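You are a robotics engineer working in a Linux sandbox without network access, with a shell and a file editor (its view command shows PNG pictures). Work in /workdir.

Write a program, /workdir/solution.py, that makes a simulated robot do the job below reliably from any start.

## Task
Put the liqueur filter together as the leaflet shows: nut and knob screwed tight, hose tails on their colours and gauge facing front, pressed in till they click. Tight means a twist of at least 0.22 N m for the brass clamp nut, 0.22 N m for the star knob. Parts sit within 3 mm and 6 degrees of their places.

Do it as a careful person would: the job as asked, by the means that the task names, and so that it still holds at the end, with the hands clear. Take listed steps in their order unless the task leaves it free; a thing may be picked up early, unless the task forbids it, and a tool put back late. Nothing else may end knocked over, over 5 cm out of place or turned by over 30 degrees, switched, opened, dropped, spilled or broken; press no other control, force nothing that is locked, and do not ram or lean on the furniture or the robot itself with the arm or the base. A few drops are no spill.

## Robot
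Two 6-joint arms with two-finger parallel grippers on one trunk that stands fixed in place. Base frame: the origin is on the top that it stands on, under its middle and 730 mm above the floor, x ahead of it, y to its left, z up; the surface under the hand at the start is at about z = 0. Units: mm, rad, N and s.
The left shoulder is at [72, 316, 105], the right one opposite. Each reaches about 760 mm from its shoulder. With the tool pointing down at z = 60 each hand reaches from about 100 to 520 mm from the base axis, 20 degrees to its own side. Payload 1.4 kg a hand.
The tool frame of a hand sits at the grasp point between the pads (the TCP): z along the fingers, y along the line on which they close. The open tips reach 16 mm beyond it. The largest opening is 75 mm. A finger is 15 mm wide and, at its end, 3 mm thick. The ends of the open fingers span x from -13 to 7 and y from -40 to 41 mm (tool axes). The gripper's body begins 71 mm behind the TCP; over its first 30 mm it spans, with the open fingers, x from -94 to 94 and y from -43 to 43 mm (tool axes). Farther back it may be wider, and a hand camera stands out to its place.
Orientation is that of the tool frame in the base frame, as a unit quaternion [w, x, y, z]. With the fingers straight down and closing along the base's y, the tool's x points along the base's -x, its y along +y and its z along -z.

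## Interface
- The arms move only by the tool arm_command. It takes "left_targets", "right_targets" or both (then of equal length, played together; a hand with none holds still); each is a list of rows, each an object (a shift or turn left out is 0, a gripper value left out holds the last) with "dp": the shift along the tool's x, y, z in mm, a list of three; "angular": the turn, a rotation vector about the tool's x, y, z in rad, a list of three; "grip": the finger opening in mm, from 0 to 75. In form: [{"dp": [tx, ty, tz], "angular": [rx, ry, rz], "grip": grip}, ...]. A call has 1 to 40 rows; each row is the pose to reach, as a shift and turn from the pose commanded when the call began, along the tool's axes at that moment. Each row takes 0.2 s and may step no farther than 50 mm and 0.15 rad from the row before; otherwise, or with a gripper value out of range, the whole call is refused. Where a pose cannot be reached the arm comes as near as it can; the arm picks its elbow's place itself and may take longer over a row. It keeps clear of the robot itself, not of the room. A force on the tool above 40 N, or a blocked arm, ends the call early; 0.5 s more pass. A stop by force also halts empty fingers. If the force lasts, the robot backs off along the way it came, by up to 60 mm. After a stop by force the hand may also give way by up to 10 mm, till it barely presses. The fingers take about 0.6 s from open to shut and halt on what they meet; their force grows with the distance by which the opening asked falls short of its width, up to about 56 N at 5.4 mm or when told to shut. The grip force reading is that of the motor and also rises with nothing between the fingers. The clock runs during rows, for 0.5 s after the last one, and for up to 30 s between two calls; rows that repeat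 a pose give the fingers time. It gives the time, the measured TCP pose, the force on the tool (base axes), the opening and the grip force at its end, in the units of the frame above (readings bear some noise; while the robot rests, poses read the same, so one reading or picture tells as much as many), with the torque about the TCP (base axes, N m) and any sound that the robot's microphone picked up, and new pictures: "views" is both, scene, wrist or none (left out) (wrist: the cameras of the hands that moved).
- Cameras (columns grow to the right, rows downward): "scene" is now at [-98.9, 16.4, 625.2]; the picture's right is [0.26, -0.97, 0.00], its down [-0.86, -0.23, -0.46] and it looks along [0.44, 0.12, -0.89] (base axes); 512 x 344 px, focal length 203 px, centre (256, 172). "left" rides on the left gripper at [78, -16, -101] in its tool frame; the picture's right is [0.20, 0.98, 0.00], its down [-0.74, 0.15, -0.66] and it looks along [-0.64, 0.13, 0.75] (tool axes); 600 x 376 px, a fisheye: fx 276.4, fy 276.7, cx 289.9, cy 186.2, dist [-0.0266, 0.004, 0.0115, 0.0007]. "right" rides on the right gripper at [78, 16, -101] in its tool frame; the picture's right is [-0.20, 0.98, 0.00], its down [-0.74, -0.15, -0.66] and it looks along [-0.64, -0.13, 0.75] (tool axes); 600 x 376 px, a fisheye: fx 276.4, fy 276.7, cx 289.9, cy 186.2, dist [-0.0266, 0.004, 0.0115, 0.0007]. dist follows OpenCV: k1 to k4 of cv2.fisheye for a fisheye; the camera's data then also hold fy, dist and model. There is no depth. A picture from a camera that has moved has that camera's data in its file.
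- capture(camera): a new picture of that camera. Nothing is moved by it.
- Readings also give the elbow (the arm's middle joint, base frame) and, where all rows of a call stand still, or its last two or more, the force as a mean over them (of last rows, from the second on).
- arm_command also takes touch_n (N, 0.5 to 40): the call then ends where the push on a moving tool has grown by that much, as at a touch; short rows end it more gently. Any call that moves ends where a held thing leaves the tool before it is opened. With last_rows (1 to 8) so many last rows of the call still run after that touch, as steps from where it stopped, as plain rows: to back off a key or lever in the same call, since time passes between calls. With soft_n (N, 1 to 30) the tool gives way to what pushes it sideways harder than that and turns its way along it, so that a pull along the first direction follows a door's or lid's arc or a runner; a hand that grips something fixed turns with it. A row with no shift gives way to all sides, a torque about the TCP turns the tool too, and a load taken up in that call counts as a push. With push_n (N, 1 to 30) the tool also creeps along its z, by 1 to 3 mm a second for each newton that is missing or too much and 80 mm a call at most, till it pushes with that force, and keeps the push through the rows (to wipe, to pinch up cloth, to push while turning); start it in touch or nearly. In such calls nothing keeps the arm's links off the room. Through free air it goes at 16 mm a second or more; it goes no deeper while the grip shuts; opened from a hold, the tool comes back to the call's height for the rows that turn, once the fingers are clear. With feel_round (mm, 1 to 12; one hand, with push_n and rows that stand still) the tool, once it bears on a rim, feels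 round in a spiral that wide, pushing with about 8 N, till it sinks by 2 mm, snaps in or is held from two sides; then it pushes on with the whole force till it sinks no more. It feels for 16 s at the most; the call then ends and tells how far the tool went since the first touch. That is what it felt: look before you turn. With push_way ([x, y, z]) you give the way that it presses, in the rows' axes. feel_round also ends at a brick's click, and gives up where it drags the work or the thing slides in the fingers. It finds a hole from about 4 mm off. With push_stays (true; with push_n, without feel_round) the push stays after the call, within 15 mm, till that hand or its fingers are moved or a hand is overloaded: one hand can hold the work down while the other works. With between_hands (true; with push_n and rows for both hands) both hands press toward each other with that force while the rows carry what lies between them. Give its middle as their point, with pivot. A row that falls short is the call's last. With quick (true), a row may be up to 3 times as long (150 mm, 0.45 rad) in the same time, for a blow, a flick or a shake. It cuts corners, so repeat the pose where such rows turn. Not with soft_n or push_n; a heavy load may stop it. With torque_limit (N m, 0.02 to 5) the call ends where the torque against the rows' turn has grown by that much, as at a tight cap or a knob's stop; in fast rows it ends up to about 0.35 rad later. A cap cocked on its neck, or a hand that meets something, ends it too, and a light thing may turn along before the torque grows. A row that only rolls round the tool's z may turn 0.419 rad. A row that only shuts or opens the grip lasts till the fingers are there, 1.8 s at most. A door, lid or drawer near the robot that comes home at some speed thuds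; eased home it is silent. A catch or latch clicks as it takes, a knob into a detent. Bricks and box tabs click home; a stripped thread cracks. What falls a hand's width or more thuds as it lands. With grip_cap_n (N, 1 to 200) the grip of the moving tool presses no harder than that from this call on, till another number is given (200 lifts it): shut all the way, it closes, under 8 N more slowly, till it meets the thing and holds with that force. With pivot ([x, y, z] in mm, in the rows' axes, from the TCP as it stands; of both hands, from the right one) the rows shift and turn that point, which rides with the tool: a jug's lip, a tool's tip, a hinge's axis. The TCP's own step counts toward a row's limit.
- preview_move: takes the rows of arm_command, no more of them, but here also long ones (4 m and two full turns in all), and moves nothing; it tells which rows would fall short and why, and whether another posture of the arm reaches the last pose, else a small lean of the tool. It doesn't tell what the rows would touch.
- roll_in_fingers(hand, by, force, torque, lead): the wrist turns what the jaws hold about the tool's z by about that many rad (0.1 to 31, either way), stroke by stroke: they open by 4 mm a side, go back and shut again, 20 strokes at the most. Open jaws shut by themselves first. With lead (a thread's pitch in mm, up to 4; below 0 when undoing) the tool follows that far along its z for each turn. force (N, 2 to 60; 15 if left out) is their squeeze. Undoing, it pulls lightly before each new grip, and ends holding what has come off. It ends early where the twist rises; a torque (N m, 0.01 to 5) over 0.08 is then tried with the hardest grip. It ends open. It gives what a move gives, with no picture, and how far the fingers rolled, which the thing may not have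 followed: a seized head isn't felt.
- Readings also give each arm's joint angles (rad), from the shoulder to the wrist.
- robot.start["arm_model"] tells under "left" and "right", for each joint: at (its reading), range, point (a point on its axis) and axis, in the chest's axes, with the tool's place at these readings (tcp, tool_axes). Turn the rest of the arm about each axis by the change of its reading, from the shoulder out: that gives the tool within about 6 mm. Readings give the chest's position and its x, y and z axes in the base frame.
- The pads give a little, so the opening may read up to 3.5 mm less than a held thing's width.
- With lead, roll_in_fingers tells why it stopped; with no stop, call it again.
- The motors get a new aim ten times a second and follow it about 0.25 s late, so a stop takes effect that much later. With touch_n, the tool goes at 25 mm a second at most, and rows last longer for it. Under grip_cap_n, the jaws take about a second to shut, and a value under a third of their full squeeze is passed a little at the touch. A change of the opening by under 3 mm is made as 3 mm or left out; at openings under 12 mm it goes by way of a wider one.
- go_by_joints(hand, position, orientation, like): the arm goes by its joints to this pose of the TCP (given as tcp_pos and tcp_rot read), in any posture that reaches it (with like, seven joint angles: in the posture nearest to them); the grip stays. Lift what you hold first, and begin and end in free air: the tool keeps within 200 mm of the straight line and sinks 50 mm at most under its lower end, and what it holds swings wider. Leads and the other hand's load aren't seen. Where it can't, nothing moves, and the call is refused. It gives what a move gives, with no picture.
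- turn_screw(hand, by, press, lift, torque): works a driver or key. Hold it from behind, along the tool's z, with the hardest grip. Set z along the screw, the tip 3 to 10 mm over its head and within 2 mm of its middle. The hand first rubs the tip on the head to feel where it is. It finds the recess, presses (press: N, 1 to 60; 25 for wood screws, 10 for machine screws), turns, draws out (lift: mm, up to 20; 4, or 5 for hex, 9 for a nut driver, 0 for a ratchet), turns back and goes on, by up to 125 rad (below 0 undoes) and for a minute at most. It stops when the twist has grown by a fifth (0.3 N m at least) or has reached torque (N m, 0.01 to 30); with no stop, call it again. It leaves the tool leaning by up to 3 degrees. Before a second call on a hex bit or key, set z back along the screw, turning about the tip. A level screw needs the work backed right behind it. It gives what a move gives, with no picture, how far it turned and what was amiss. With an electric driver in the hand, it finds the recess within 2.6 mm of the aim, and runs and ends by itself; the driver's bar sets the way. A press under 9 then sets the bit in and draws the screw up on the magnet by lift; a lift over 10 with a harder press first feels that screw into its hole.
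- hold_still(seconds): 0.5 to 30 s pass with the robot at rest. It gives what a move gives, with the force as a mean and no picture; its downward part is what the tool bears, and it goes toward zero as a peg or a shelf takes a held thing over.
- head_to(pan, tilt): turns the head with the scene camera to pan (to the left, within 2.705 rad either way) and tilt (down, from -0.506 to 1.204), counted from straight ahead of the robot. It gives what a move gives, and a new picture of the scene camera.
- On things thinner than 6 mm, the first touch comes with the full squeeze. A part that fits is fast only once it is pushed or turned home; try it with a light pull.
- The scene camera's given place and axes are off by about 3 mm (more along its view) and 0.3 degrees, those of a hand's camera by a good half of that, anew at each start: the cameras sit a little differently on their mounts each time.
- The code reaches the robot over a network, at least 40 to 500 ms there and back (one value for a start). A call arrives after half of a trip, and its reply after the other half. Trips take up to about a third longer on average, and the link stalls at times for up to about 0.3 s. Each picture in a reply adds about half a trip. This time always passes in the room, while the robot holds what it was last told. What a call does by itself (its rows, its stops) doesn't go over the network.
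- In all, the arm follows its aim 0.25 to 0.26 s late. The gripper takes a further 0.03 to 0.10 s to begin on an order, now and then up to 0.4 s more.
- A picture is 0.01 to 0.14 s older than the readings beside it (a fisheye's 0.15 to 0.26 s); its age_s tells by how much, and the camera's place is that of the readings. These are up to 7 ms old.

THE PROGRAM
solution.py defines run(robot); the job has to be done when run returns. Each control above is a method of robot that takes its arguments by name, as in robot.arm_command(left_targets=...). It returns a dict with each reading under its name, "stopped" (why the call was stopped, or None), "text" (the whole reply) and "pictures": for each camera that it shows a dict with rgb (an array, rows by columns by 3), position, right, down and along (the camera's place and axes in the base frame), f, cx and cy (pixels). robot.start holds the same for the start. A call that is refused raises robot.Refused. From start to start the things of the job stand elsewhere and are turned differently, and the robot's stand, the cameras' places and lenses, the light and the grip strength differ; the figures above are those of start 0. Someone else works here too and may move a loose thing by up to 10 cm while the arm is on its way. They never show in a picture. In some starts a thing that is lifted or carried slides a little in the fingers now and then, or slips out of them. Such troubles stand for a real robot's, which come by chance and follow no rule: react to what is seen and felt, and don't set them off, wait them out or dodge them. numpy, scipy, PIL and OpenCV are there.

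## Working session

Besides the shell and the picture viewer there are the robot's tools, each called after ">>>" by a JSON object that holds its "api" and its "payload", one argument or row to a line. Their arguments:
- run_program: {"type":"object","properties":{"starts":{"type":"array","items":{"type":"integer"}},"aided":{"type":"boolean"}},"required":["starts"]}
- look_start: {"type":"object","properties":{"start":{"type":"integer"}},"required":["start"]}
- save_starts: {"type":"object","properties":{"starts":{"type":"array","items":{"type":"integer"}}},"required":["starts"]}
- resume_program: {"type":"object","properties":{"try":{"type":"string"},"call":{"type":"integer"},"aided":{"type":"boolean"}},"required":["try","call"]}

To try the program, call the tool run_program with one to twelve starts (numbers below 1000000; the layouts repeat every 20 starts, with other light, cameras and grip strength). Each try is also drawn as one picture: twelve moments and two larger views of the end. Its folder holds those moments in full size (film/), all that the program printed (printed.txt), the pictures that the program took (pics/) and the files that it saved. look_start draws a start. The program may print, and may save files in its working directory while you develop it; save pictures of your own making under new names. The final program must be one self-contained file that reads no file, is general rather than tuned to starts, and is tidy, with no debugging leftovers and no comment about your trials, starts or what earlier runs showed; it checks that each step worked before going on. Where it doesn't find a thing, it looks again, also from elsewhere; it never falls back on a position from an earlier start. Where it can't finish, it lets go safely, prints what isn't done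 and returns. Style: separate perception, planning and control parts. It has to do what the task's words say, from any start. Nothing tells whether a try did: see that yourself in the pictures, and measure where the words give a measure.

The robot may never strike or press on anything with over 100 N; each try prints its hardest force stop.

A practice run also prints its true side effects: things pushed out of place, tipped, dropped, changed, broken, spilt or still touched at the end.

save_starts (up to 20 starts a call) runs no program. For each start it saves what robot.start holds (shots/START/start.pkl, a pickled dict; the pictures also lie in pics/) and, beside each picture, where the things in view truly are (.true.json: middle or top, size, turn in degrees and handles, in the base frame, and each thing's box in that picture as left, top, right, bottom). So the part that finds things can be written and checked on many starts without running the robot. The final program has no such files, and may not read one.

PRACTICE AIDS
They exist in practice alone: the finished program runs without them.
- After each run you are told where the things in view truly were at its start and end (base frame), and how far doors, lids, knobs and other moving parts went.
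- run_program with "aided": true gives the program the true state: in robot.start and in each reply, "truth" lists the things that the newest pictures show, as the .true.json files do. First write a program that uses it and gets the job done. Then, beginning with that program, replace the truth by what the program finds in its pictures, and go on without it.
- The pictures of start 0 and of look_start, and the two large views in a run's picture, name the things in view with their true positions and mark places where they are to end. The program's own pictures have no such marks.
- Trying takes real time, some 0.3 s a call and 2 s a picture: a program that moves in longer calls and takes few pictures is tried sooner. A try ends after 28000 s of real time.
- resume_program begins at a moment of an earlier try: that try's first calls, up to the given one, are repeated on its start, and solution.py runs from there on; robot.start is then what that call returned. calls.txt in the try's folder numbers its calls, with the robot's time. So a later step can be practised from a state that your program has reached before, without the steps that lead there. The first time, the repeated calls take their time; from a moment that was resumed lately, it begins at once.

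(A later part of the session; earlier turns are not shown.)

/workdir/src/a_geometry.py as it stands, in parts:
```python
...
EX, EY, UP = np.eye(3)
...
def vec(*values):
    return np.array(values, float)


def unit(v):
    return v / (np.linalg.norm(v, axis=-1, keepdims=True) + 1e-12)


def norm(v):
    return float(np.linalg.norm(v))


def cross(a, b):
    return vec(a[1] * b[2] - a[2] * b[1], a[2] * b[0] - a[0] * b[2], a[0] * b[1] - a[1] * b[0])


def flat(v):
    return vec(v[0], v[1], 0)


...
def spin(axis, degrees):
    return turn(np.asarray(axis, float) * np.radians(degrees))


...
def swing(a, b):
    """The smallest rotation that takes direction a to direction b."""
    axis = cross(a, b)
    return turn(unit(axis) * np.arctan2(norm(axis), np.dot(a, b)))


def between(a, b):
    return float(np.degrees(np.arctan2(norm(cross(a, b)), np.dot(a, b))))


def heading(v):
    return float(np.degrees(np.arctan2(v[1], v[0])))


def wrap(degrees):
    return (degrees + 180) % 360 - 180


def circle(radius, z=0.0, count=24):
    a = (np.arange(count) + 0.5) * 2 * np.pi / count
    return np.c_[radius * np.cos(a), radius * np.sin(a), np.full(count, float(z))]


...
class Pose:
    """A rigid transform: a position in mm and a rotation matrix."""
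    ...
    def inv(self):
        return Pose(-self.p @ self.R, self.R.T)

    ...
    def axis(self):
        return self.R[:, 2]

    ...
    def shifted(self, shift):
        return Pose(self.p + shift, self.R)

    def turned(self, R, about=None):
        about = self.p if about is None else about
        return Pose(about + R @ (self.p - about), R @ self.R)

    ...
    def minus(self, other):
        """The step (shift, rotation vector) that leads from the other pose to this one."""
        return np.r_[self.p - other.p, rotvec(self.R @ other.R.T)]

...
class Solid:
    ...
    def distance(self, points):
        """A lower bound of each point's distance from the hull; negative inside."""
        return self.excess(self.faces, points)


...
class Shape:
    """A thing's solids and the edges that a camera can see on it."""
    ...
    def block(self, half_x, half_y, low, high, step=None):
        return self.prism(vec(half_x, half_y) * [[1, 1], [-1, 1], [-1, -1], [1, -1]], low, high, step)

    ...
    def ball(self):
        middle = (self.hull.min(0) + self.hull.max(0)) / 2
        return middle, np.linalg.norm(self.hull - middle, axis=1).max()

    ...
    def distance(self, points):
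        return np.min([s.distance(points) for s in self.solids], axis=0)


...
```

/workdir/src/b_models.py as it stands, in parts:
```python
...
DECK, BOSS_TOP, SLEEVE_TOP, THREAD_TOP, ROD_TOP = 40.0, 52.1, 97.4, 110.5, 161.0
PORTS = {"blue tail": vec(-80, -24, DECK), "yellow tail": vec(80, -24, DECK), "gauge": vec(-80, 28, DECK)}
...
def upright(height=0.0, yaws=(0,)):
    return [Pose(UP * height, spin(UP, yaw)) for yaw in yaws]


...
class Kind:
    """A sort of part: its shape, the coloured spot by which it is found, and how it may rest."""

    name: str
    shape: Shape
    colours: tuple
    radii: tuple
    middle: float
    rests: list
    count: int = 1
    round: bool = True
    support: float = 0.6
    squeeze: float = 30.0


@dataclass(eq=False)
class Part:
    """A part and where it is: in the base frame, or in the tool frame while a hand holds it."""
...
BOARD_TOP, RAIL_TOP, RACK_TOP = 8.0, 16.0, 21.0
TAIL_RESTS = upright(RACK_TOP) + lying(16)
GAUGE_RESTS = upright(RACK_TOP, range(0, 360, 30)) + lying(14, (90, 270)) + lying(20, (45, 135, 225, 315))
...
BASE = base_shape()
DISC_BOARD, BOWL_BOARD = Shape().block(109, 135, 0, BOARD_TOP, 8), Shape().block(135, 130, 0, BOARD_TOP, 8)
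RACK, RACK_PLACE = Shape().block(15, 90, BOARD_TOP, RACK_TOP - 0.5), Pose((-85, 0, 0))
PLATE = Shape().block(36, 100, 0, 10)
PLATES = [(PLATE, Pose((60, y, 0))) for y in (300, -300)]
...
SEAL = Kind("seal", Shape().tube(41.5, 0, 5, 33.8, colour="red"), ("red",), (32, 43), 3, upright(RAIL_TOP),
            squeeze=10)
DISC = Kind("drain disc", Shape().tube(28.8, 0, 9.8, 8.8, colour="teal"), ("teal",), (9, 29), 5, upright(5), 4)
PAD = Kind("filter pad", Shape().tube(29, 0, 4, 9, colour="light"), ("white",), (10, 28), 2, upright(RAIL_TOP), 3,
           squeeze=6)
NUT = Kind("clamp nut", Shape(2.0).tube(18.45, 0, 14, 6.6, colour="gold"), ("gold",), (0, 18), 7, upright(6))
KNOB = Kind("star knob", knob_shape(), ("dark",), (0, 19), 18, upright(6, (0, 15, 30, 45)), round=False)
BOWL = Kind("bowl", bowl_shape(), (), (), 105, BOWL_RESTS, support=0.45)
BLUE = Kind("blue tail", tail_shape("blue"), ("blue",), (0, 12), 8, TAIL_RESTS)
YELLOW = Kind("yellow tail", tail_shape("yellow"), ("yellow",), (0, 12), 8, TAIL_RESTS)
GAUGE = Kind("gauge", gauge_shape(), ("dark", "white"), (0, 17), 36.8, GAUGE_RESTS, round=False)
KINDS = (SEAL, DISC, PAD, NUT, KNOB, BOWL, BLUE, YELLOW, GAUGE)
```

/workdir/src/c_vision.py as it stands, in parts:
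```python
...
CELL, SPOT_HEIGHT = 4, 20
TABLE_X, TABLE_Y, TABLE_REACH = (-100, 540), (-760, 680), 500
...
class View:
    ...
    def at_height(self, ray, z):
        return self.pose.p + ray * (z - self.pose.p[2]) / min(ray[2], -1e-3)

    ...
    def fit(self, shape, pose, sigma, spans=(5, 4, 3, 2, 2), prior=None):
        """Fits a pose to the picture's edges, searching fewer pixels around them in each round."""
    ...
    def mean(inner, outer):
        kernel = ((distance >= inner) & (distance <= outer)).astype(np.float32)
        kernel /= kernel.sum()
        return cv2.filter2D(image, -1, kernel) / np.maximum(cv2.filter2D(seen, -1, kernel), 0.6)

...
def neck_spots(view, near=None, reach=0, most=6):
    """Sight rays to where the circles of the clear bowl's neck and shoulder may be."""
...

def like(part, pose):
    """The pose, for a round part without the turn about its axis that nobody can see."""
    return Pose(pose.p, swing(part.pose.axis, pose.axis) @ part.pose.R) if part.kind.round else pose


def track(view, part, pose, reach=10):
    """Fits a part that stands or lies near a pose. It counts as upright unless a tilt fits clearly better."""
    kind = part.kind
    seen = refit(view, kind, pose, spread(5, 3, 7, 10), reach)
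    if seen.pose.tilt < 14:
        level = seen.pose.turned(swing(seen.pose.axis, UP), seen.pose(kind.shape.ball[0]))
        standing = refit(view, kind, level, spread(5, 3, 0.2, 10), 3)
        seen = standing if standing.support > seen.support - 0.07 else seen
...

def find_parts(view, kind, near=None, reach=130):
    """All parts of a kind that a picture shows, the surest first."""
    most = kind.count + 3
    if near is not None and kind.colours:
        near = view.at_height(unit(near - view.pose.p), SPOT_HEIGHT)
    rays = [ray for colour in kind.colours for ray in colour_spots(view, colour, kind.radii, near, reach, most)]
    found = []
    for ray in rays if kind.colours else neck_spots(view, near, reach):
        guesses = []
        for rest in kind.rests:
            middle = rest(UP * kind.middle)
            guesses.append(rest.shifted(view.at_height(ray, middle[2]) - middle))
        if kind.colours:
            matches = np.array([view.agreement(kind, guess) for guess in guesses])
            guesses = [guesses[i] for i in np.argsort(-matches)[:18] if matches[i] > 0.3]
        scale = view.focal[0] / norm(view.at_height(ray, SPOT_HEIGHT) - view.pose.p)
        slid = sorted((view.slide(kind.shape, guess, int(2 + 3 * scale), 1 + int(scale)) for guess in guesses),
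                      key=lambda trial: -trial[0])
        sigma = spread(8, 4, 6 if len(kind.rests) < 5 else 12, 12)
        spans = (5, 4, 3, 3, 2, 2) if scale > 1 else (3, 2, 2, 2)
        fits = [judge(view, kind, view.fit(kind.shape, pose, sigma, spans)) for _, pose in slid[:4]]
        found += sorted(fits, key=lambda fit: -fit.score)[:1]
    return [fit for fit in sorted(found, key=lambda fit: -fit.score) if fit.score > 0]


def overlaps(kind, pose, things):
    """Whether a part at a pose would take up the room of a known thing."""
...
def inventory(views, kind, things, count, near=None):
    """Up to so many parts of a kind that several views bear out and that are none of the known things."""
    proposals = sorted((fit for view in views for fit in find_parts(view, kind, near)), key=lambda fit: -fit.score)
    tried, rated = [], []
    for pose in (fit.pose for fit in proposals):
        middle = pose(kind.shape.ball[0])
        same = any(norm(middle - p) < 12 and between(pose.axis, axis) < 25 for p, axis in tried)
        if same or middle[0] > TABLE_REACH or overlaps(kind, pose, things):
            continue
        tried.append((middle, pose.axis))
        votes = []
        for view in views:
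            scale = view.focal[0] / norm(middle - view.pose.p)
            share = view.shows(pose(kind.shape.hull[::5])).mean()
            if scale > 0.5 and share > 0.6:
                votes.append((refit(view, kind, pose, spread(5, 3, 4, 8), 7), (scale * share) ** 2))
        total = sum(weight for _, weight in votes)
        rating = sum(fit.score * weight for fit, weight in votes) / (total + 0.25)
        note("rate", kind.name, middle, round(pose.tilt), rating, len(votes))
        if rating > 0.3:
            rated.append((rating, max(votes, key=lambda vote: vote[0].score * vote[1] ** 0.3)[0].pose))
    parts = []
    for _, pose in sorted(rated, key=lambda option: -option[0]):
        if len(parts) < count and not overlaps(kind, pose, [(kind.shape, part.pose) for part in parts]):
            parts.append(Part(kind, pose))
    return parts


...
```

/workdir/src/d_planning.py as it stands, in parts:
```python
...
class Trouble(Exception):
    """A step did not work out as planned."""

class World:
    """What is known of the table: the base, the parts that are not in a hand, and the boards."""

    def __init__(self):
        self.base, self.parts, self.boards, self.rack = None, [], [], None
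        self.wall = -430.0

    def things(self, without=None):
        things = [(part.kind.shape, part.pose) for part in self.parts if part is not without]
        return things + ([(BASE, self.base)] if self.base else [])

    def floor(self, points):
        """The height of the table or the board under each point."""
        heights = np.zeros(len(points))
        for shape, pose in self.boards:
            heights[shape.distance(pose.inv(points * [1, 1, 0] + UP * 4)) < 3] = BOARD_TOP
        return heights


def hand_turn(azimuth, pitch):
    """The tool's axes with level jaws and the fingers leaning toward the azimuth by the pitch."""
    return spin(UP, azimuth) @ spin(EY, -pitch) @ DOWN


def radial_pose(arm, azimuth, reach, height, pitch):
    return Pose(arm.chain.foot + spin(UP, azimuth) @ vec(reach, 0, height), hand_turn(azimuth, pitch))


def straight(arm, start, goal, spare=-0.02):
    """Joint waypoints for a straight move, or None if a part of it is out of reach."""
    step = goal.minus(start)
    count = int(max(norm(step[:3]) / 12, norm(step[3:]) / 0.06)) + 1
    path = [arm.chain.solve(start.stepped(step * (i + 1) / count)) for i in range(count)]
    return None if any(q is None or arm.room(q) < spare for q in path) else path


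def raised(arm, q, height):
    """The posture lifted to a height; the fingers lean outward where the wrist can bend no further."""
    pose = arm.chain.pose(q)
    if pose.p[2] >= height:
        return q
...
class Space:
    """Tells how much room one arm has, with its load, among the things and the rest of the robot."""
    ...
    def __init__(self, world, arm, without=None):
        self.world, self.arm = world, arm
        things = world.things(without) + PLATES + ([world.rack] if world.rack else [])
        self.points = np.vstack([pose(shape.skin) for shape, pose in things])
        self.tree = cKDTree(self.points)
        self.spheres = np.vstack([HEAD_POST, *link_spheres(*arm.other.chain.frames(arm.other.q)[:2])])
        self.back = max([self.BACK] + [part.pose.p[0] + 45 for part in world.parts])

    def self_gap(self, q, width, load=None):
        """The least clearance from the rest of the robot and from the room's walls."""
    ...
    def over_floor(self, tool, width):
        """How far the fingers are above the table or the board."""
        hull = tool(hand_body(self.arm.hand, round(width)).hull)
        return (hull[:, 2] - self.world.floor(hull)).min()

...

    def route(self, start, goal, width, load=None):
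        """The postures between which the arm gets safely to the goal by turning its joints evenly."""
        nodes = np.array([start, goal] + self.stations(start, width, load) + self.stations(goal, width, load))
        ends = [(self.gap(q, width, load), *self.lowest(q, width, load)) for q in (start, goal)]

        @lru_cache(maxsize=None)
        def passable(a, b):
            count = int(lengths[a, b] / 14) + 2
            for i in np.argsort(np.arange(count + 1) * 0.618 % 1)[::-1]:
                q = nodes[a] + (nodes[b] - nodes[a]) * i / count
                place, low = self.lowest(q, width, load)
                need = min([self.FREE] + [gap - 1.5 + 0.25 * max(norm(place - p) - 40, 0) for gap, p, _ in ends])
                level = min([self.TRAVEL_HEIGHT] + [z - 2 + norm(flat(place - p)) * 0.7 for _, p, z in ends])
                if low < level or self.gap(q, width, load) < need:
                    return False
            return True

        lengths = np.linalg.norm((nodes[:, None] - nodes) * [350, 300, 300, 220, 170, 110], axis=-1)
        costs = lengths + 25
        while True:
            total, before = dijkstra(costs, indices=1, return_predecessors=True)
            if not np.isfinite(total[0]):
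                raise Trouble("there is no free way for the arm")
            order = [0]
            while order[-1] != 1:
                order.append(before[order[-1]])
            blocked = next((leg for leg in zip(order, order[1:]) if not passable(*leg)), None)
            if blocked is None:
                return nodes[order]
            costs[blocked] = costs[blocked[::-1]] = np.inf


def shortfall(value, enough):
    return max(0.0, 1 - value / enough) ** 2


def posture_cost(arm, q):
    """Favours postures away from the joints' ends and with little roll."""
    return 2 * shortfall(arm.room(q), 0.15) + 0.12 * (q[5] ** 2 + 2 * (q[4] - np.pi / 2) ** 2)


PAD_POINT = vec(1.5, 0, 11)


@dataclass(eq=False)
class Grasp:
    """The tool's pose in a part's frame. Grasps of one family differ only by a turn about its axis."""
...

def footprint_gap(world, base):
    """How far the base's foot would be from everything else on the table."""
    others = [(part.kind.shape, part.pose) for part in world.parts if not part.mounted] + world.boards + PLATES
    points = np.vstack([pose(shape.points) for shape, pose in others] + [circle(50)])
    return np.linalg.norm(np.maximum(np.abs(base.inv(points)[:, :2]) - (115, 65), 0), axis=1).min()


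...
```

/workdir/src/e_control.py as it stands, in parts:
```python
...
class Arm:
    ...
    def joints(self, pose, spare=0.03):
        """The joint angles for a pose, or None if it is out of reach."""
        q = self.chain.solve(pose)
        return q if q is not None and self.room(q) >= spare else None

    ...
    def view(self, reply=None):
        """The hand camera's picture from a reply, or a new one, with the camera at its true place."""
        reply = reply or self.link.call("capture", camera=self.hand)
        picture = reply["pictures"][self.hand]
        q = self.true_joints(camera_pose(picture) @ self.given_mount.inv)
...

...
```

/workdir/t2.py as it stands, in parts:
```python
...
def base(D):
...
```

```bash
cd /workdir; cp -r src src_old; python3 - <<'E'
p='src/d_planning.py'; s=open(p).read()
a=s.index('class World:'); b=s.index('def hand_turn(')
s=s[:a]+'''class World:
    """What is known of the table: the base, the parts that are not in a hand, the boards and their fixtures."""

    def __init__(self):
        self.base, self.parts, self.boards, self.fixtures = None, [], [], list(PLATES)
        self.wall = -430.0

    def things(self, without=None):
        things = [(part.kind.shape, part.pose) for part in self.parts if part is not without]
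        return things + ([(BASE, self.base)] if self.base else [])

    def loose(self, kind):
        return [part for part in self.parts if part.kind is kind and not part.mounted]

    def mounted(self, kind):
        return [part for part in self.parts if part.kind is kind and part.mounted]

    def add_boards(self, boards):
        self.boards = boards
        for shape, pose in boards:
            self.wall = min(self.wall, pose.p[1] - 255)
            if shape is BOWL_BOARD:
                self.fixtures += [(fixture, pose @ place) for fixture, place in BOARD_FIXTURES]

    def move_base(self, pose):
        """Takes note that the base, and all that is mounted on it, stands at a pose."""
        pose = Pose(flat(pose.p), spin(UP, pose.yaw))
        for part in self.parts:
            if part.mounted:
                part.pose = pose @ self.base.inv @ part.pose
        self.base = pose

    def floor(self, points):
        """The height of the table or the board under each point."""
        heights = np.zeros(len(points))
        for shape, pose in self.boards:
            heights[shape.distance(pose.inv(points * [1, 1, 0] + UP * 4)) < 3] = BOARD_TOP
        return heights


'''+s[b:]
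s=s.replace("things = world.things(without) + PLATES + ([world.rack] if world.rack else [])","things = world.things(without) + world.fixtures")
s=s.replace('''    def route(self, start''','''    def way_out(self, width, distance):
        """Joint waypoints by which the open hand best leaves what it has let go."""
        arm, pose, options = self.arm, self.arm.pose, []
        for i, way in enumerate((-pose.axis, unit(UP - pose.axis), UP, unit(flat(-pose.axis) + UP * 0.4))):
            path = straight(arm, pose, pose.shifted(way * distance))
            if path:
                options.append((min(4, *(self.gap(q, width) for q in path)) - 0.2 * i, path))
        path = np.linspace(arm.q, raised(arm, arm.q, pose.p[2] + distance), 6)[1:]
        options.append((min(4, *(self.gap(q, width) for q in path)) - 1, path))
        return max(options, key=lambda option: option[0])[1]

    def route(self, start''')
a=s.index('@lru_cache(maxsize=None)\ndef grasps('); b=s.index('def footprint_gap(')
s=s[:a]+'''@lru_cache(maxsize=None)
def grasps(kind):
    """All the ways to take a part between the pads."""

    def make(point, azimuth, pitch, width, opening, family, cost=0.0):
        R = hand_turn(azimuth, pitch)
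        return Grasp(Pose(point - R @ PAD_POINT, R), width, opening, (pitch, *family), cost + min(abs(pitch) / 60, 1) ** 2)

    around, pitches = range(0, 360, 15), (-40, -30, -20, -10, 0, 10, 20, 28, 35, 42, 48)
    steep = (-105, -90, -75, -62, -55, -48, *pitches, 55, 62, 75, 90, 105)
    if kind is GAUGE:
        rim = [make(UP * 34, az, p, 44.7, 64, (az,)) for az in (90, 270) for p in steep]
        return rim + [make(UP * 34, az, p, 18, 40, (az,), 1) for az in (0, 180) for p in steep]
    if kind is SEAL:
        return [make(spin(UP, az + side) @ vec(37.6, 0, z), az, p, 7.7, 26, (side, z), cost)
                for z, cost in ((7.5, 0), (6, 1)) for az in around for side in (90, -90) for p in pitches]
    heights, width, opening = {DISC: ((8.5,), 57.6, 75), PAD: ((3, 6), 58, 75), NUT: ((9,), 36.9, 58),
                               KNOB: ((14, 19), 39.5, 60), BOWL: ((95,), 27, 52)}.get(kind, ((9.5,), 24, 44))
    return [make(UP * z, az, p, width, opening, (z,), 0.5 * i) for i, z in enumerate(heights) for az in around
            for p in (steep if kind in (BLUE, YELLOW, KNOB) else pitches)]


def centred(held, grasp):
    """A part's pose in the tool frame once the closing pads have centred and squared it."""
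    meant = grasp.tool.inv
    return Pose(held.p * [1, 0, 1] + meant.p * EY, meant.R)


@dataclass(eq=False)
class Goal:
    """Where a part is to go.

    The seats are the poses that will do, on the base or else on the table. The part comes straight
    down from the entry height, may be let go up to the drop height, and is turned by the twist
    on its seat. A fitting that cannot get to a seat at once may be stood in its port for a new grasp.
    """

    seats: list
    entry: float
    drop: float = 0.0
    twist: float = 0.0
    on_base: bool = True
    stand: "Goal" = None


@dataclass
class Placing:
    seat: Pose
    release: float
    cost: float


@dataclass
class Transfer:
    arm: object
    part: Part
    grasp: Grasp
    goal: Goal
    cost: float


def cheapest(options):
    return min((option for option in options if option), key=lambda option: option.cost, default=None)


def opened(width):
    """The opening at which a held part is let go."""
    return min(width + 12, 75)


def placing(space, held, width, goal):
    """The best way to bring a part, held at a pose in the tool frame, to its goal; or None."""
    arm, opening, options = space.arm, opened(width), []
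    for seat in goal.seats:
        at = space.world.base @ seat if goal.on_base else seat
        tool = at @ held.inv
        tools = [tool.shifted(UP * goal.entry), tool.shifted(UP * goal.drop)]
        tools += [tools[1].turned(spin(UP, -goal.twist), at.p)] * bool(goal.twist)
        postures = [arm.joints(pose, 0.04) for pose in tools] if tool.axis[2] < -0.4 else [None]
        if all(q is not None for q in postures):
            options.append((max(posture_cost(arm, q) for q in postures), seat, tool, postures[0]))
    best = None
    for cost, seat, tool, above in sorted(options, key=lambda option: option[0]):
        if best and cost > best.cost:
            break
        release, least = None, space.gap(above, opening)
        for z in np.linspace(goal.drop, 0, int(goal.drop / 3) + 1):
            q = arm.joints(tool.shifted(UP * z))
            gap = -1 if q is None or space.over_floor(tool.shifted(UP * z), opening) < 0.5 else space.gap(q, opening)
            if gap < 2.5:
                break
            release, least = z, least if goal.drop else min(least, gap)
        if release is not None and least > 2.5:
            best = cheapest([best, Placing(seat, release, cost + release / 25 + 3 * shortfall(least, 10))])
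            if goal.drop:
                break
    return best


APPROACH = 62.0


class Planner:
    """Chooses the arm, the grasp and, if need be, a stop on the way for the next move of a part."""

    GOOD = 5.0

    def __init__(self, world, arms, shunned):
        self.world, self.arms, self.shunned = world, arms, shunned
        self.spaces, self.placings = {}, {}

    def space(self, arm, without=None):
        if (arm, without) not in self.spaces:
            self.spaces[arm, without] = Space(self.world, arm, without)
        return self.spaces[arm, without]

    def picks(self, arm, pose, choice):
        """The grasps with which an arm reaches a part at a pose, with their costs and postures."""
        for grasp in choice:
            tool = pose @ grasp.tool
            if tool.axis[2] > -0.55 or abs(tool.R[2, 1]) > 0.3:
                continue
            postures = [arm.joints(tool.shifted(shift), 0.04) for shift in (0 * UP, -tool.axis * APPROACH, UP * 25)]
            if all(q is not None for q in postures) and self.space(arm).over_floor(tool, grasp.opening) > 0.6:
                cost = grasp.cost + max(posture_cost(arm, q) for q in postures) + 40 * tool.R[2, 1] ** 2
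                cost += 2 * sum(other is arm and norm(tool.p - at.p) < 40 and norm(tool.minus(at)[3:]) < 0.4
                                for other, at in self.shunned)
                yield cost + 0.02 * max(between(tool.axis, -UP) - 35, 0), grasp, postures

    def transfer(self, arm, part, goal, pose=None):
        """The cheapest way for an arm to take a part, where it is or at another pose, to a goal."""
        def key(grasp):
            return arm, goal, grasp.family if goal.on_base else grasp

        choice = [grasp for grasp in grasps(part.kind) if self.placings.get(key(grasp), True)]
        space, best = self.space(arm, part if pose else None), None
        for cost, grasp, (low, high, _) in sorted(self.picks(arm, pose or part.pose, choice), key=lambda pick: pick[0]):
            if best and cost >= best.cost:
                break
            if key(grasp) not in self.placings:
                self.placings[key(grasp)] = placing(self.space(arm, part), grasp.tool.inv, grasp.width, goal)
            way = self.placings[key(grasp)]
            if way and not (best and cost + way.cost >= best.cost):
                gap = min(space.gap(q, grasp.opening) for q in (low, (low + high) / 2, high))
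                if gap > 2:
                    best = cheapest([best, Transfer(arm, part, grasp, goal, cost + way.cost + 5 * shortfall(gap, 10))])
        return best

    def onward(self, part, goal, pose=None):
        """The cheapest move of a part to its goal or, for a fitting that lies, into its port."""
        best = cheapest(self.transfer(arm, part, goal, pose) for arm in self.arms)
        if goal.stand and (pose or part.pose).tilt > 45 and not (best and best.cost < self.GOOD):
            stood = cheapest(self.transfer(arm, part, goal.stand, pose) for arm in self.arms)
            if stood:
                stood.cost += 2
            best = cheapest([best, stood])
        return best

    def relay(self, part, goal):
        """A move of a part to a place on the table from where it can go on."""
        stops = [(self.onward(part, goal, pose), pose) for pose in table_seats(self.world, self.arms, part)]
        stops = sorted(((move.cost, pose) for move, pose in stops if move), key=lambda stop: stop[0])
        for slack in (0.7, 2, np.inf):
            near = [stop for stop in stops if stop[0] <= stops[0][0] + slack]
            stop = Goal([pose for _, pose in near], 30, on_base=False)
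            move = cheapest(self.transfer(arm, part, stop) for arm in self.arms) if near else None
            if move:
                move.cost += near[-1][0] + 1
                return move

    def next_move(self, parts, goal):
        best = cheapest(self.onward(part, goal) for part in parts)
        if not best or best.cost > 2 * self.GOOD:
            best = cheapest([best, self.relay(best.part if best else parts[0], goal)])
        if not best:
            raise Trouble(f"no hand can bring the {parts[0].kind.name} to its place")
        return best


def table_seats(world, arms, part, spots=5):
    """Poses in which a part can be laid on free places of the bare table."""
    things = world.things(part) + world.fixtures + world.boards
    tree = cKDTree(np.vstack([pose(shape.skin) for shape, pose in things] + [circle(70), circle(30)])[:, :2])
    places = np.mgrid[110:440:10, -360:500:10].reshape(2, -1).T.astype(float)
    room = tree.query(places)[0] - np.linalg.norm(part.kind.shape.hull - part.kind.shape.ball[0], axis=1).mean()
    reaches = np.sort([np.linalg.norm(places - arm.chain.foot[:2], axis=1) for arm in arms], axis=0)
    costs = ((reaches[0] - 310) / 100) ** 2 + (np.maximum(reaches[1] - 420, 0) / 200) ** 2 - np.minimum(room, 70) / 25
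    chosen = []
    for i in np.argsort(costs):
        if room[i] > 22 and len(chosen) < spots and all(norm(places[i] - other) > 70 for other in chosen):
            chosen.append(places[i])
    seats = []
    for place, yaw, lie in product(chosen, range(0, 360, 20), part.kind.lies):
        R = spin(UP, yaw) @ lie
        middle = R @ part.kind.shape.ball[0]
        seats.append(Pose((*place - middle[:2], -(part.kind.shape.hull @ R[2]).min()), R))
    return seats


STACK = (DISC, PAD, DISC, PAD, DISC, PAD, DISC)
STACK_HEIGHTS = BOSS_TOP + np.r_[0, np.cumsum([10 if kind is DISC else 4 for kind in STACK])]
NUT_SEAT, BOWL_SEAT, KNOB_SEAT, THREAD_TRAVEL = STACK_HEIGHTS[-1], DECK + 5, DECK + 110, 8.0
YAWS = range(0, 360, 15)


def rod_goal(height, drop, twist=0.0):
    """The goal of a part that goes down over the rod."""
    return Goal(upright(height, YAWS), ROD_TOP + 9 - height, drop, twist)


def port_goal(kind):
    """The goal of a fitting. Only the gauge has a front."""
    seats = [Pose(PORTS[kind.name], spin(UP, yaw)) for yaw in YAWS]
    return Goal(seats if kind.round else seats[:1], 24, stand=Goal(seats, 24, 6))


@dataclass
class Strokes:
    """How a hand turns something about the upright through a point: the sweep of its azimuth in degrees."""

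    arm: object
    point: np.ndarray
    depth: float
    pitch: float
    sweep: float = 0.0
    cost: float = 0.0

    def tool(self, angle, lift=0.0, lean=0.0):
        R = hand_turn(heading(self.point - self.arm.chain.foot) + angle, self.pitch + lean)
        return Pose(self.point + UP * lift - R[:, 2] * self.depth, R)

    @property
    def angle(self):
        return wrap(heading(self.arm.pose.R[:, 1]) - 90 - heading(self.point - self.arm.chain.foot))

    def arc(self, end, sink=0.0):
        """Joint waypoints from where the tool is to an angle."""
        stops = np.linspace((self.angle, 0), (end, -sink), int(abs(end - self.angle) / 5) + 2)[1:]
        path = [self.arm.joints(self.tool(angle, lift), -0.04) for angle, lift in stops]
        if any(q is None for q in path):
            raise Trouble("a turn of the hand is out of reach")
        return path


def plan_strokes(world, arms, point, depth):
    """The strokes with the widest sweep and the least lean."""
    options = []
    for arm in arms:
        space = Space(world, arm)
        for pitch in (0, 6, 12, 18, 24, 30):
            strokes = Strokes(arm, point, depth, pitch)
            for sweep in range(10, 91, 10):
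                postures = [arm.joints(strokes.tool(angle), 0.03) for angle in (0, sweep, -sweep)]
                if any(q is None or space.self_gap(q, 58) < 8 for q in postures):
                    break
                strokes.sweep = sweep
                strokes.cost = 90 / sweep + pitch / 8 + posture_cost(arm, postures[0])
            options.append(strokes if strokes.sweep >= 20 else None)
    if not cheapest(options):
        raise Trouble("no hand can turn anything on the rod")
    return cheapest(options)


'''+s[b:]
s=s.replace("+ world.boards + PLATES\n","+ world.boards + world.fixtures\n")
open(p,'w').write(s)

p='src/b_models.py'; s=open(p).read()
s=s.replace('''RACK, RACK_PLACE = Shape().block(15, 90, BOARD_TOP, RACK_TOP - 0.5), Pose((-85, 0, 0))
''','''BOARD_FIXTURES = [(Shape().block(15, 90, BOARD_TOP, RACK_TOP - 0.5), Pose((-85, 0, 0)))]
''')
s=s.replace('''    squeeze: float = 30.0
''','''    squeeze: float = 30.0
    lies: tuple = (np.eye(3),)
''')
s=s.replace('''("blue",), (0, 12), 8, TAIL_RESTS)''','''("blue",), (0, 12), 8, TAIL_RESTS, lies=(SIDEWAYS,))''')
s=s.replace('''("yellow",), (0, 12), 8, TAIL_RESTS)''','''("yellow",), (0, 12), 8, TAIL_RESTS, lies=(SIDEWAYS,))''')
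s=s.replace('''GAUGE_RESTS, round=False)''','''GAUGE_RESTS, round=False,
             lies=(spin(EX, 97), spin(EX, -97) @ spin(UP, 0)))''')
s=s.replace('''TAIL_RESTS =''','''SIDEWAYS = spin(EY, 90)
TAIL_RESTS =''')
s=s.replace("lies=(spin(EX, 97), spin(EX, -97) @ spin(UP, 0)))","lies=(spin(EX, 90), spin(EX, -90)))")
open(p,'w').write(s)

p='src/c_vision.py'; s=open(p).read()
s=s.replace('''def find_parts(view, kind, near=None, reach=130):
    """All parts of a kind that a picture shows, the surest first."""
    most = kind.count + 3
''','''def find_parts(view, kind, things, near=None, reach=130):
    """The parts of a kind that a picture shows apart from the known things, the surest first."""
    most = kind.count + 6
''')
s=s.replace('''    for ray in rays if kind.colours else neck_spots(view, near, reach):
        guesses = []
''','''    for ray in rays if kind.colours else neck_spots(view, near, reach):
        spot = view.at_height(ray, SPOT_HEIGHT if kind.colours else 110)
        if spot[0] > TABLE_REACH or any(shape.distance(at.inv(spot[None]))[0] < 4 for shape, at in things):
            continue
        guesses = []
''')
s=s.replace('''    return [fit for fit in sorted(found, key=lambda fit: -fit.score) if fit.score > 0]''','''    found = [fit for fit in found if fit.score > 0 and not overlaps(kind, fit.pose, things)]
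    return sorted(found, key=lambda fit: -fit.score)''')
s=s.replace("find_parts(view, kind, near)), key","find_parts(view, kind, things, near)), key")
s=s.replace('''        same = any(norm(middle - p) < 12 and between(pose.axis, axis) < 25 for p, axis in tried)
        if same or middle[0] > TABLE_REACH or overlaps(kind, pose, things):
''','''        if any(norm(middle - p) < 12 and between(pose.axis, axis) < 25 for p, axis in tried):
''')
s=s.replace('''def like(part, pose):
    """The pose, for a round part without the turn about its axis that nobody can see."""
    return Pose(pose.p, swing(part.pose.axis, pose.axis) @ part.pose.R) if part.kind.round else pose
''','''def like(part, pose):
    """The pose, for a round part without the turn about its axis that nobody can see."""
    return Pose(pose.p, swing(part.pose.axis, pose.axis) @ part.pose.R) if part.kind.round else pose


def squared(kind, pose):
    """The pose, for a round part that is not upright turned about its axis so that its y is level."""
    if not kind.round or not 5 < pose.tilt < 175:
        return pose
    level = unit(cross(UP, pose.axis))
    return Pose(pose.p, np.c_[cross(level, pose.axis), level, pose.axis])
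''')
s=s.replace("parts.append(Part(kind, pose))","parts.append(Part(kind, squared(kind, pose)))")
open(p,'w').write(s)
E
grep -n "overlaps" src/c_vision.py
```

```text
372:    found = [fit for fit in found if fit.score > 0 and not overlaps(kind, fit.pose, things)]
376:def overlaps(kind, pose, things):
409:        if len(parts) < count and not overlaps(kind, pose, [(kind.shape, part.pose) for part in parts]):
```

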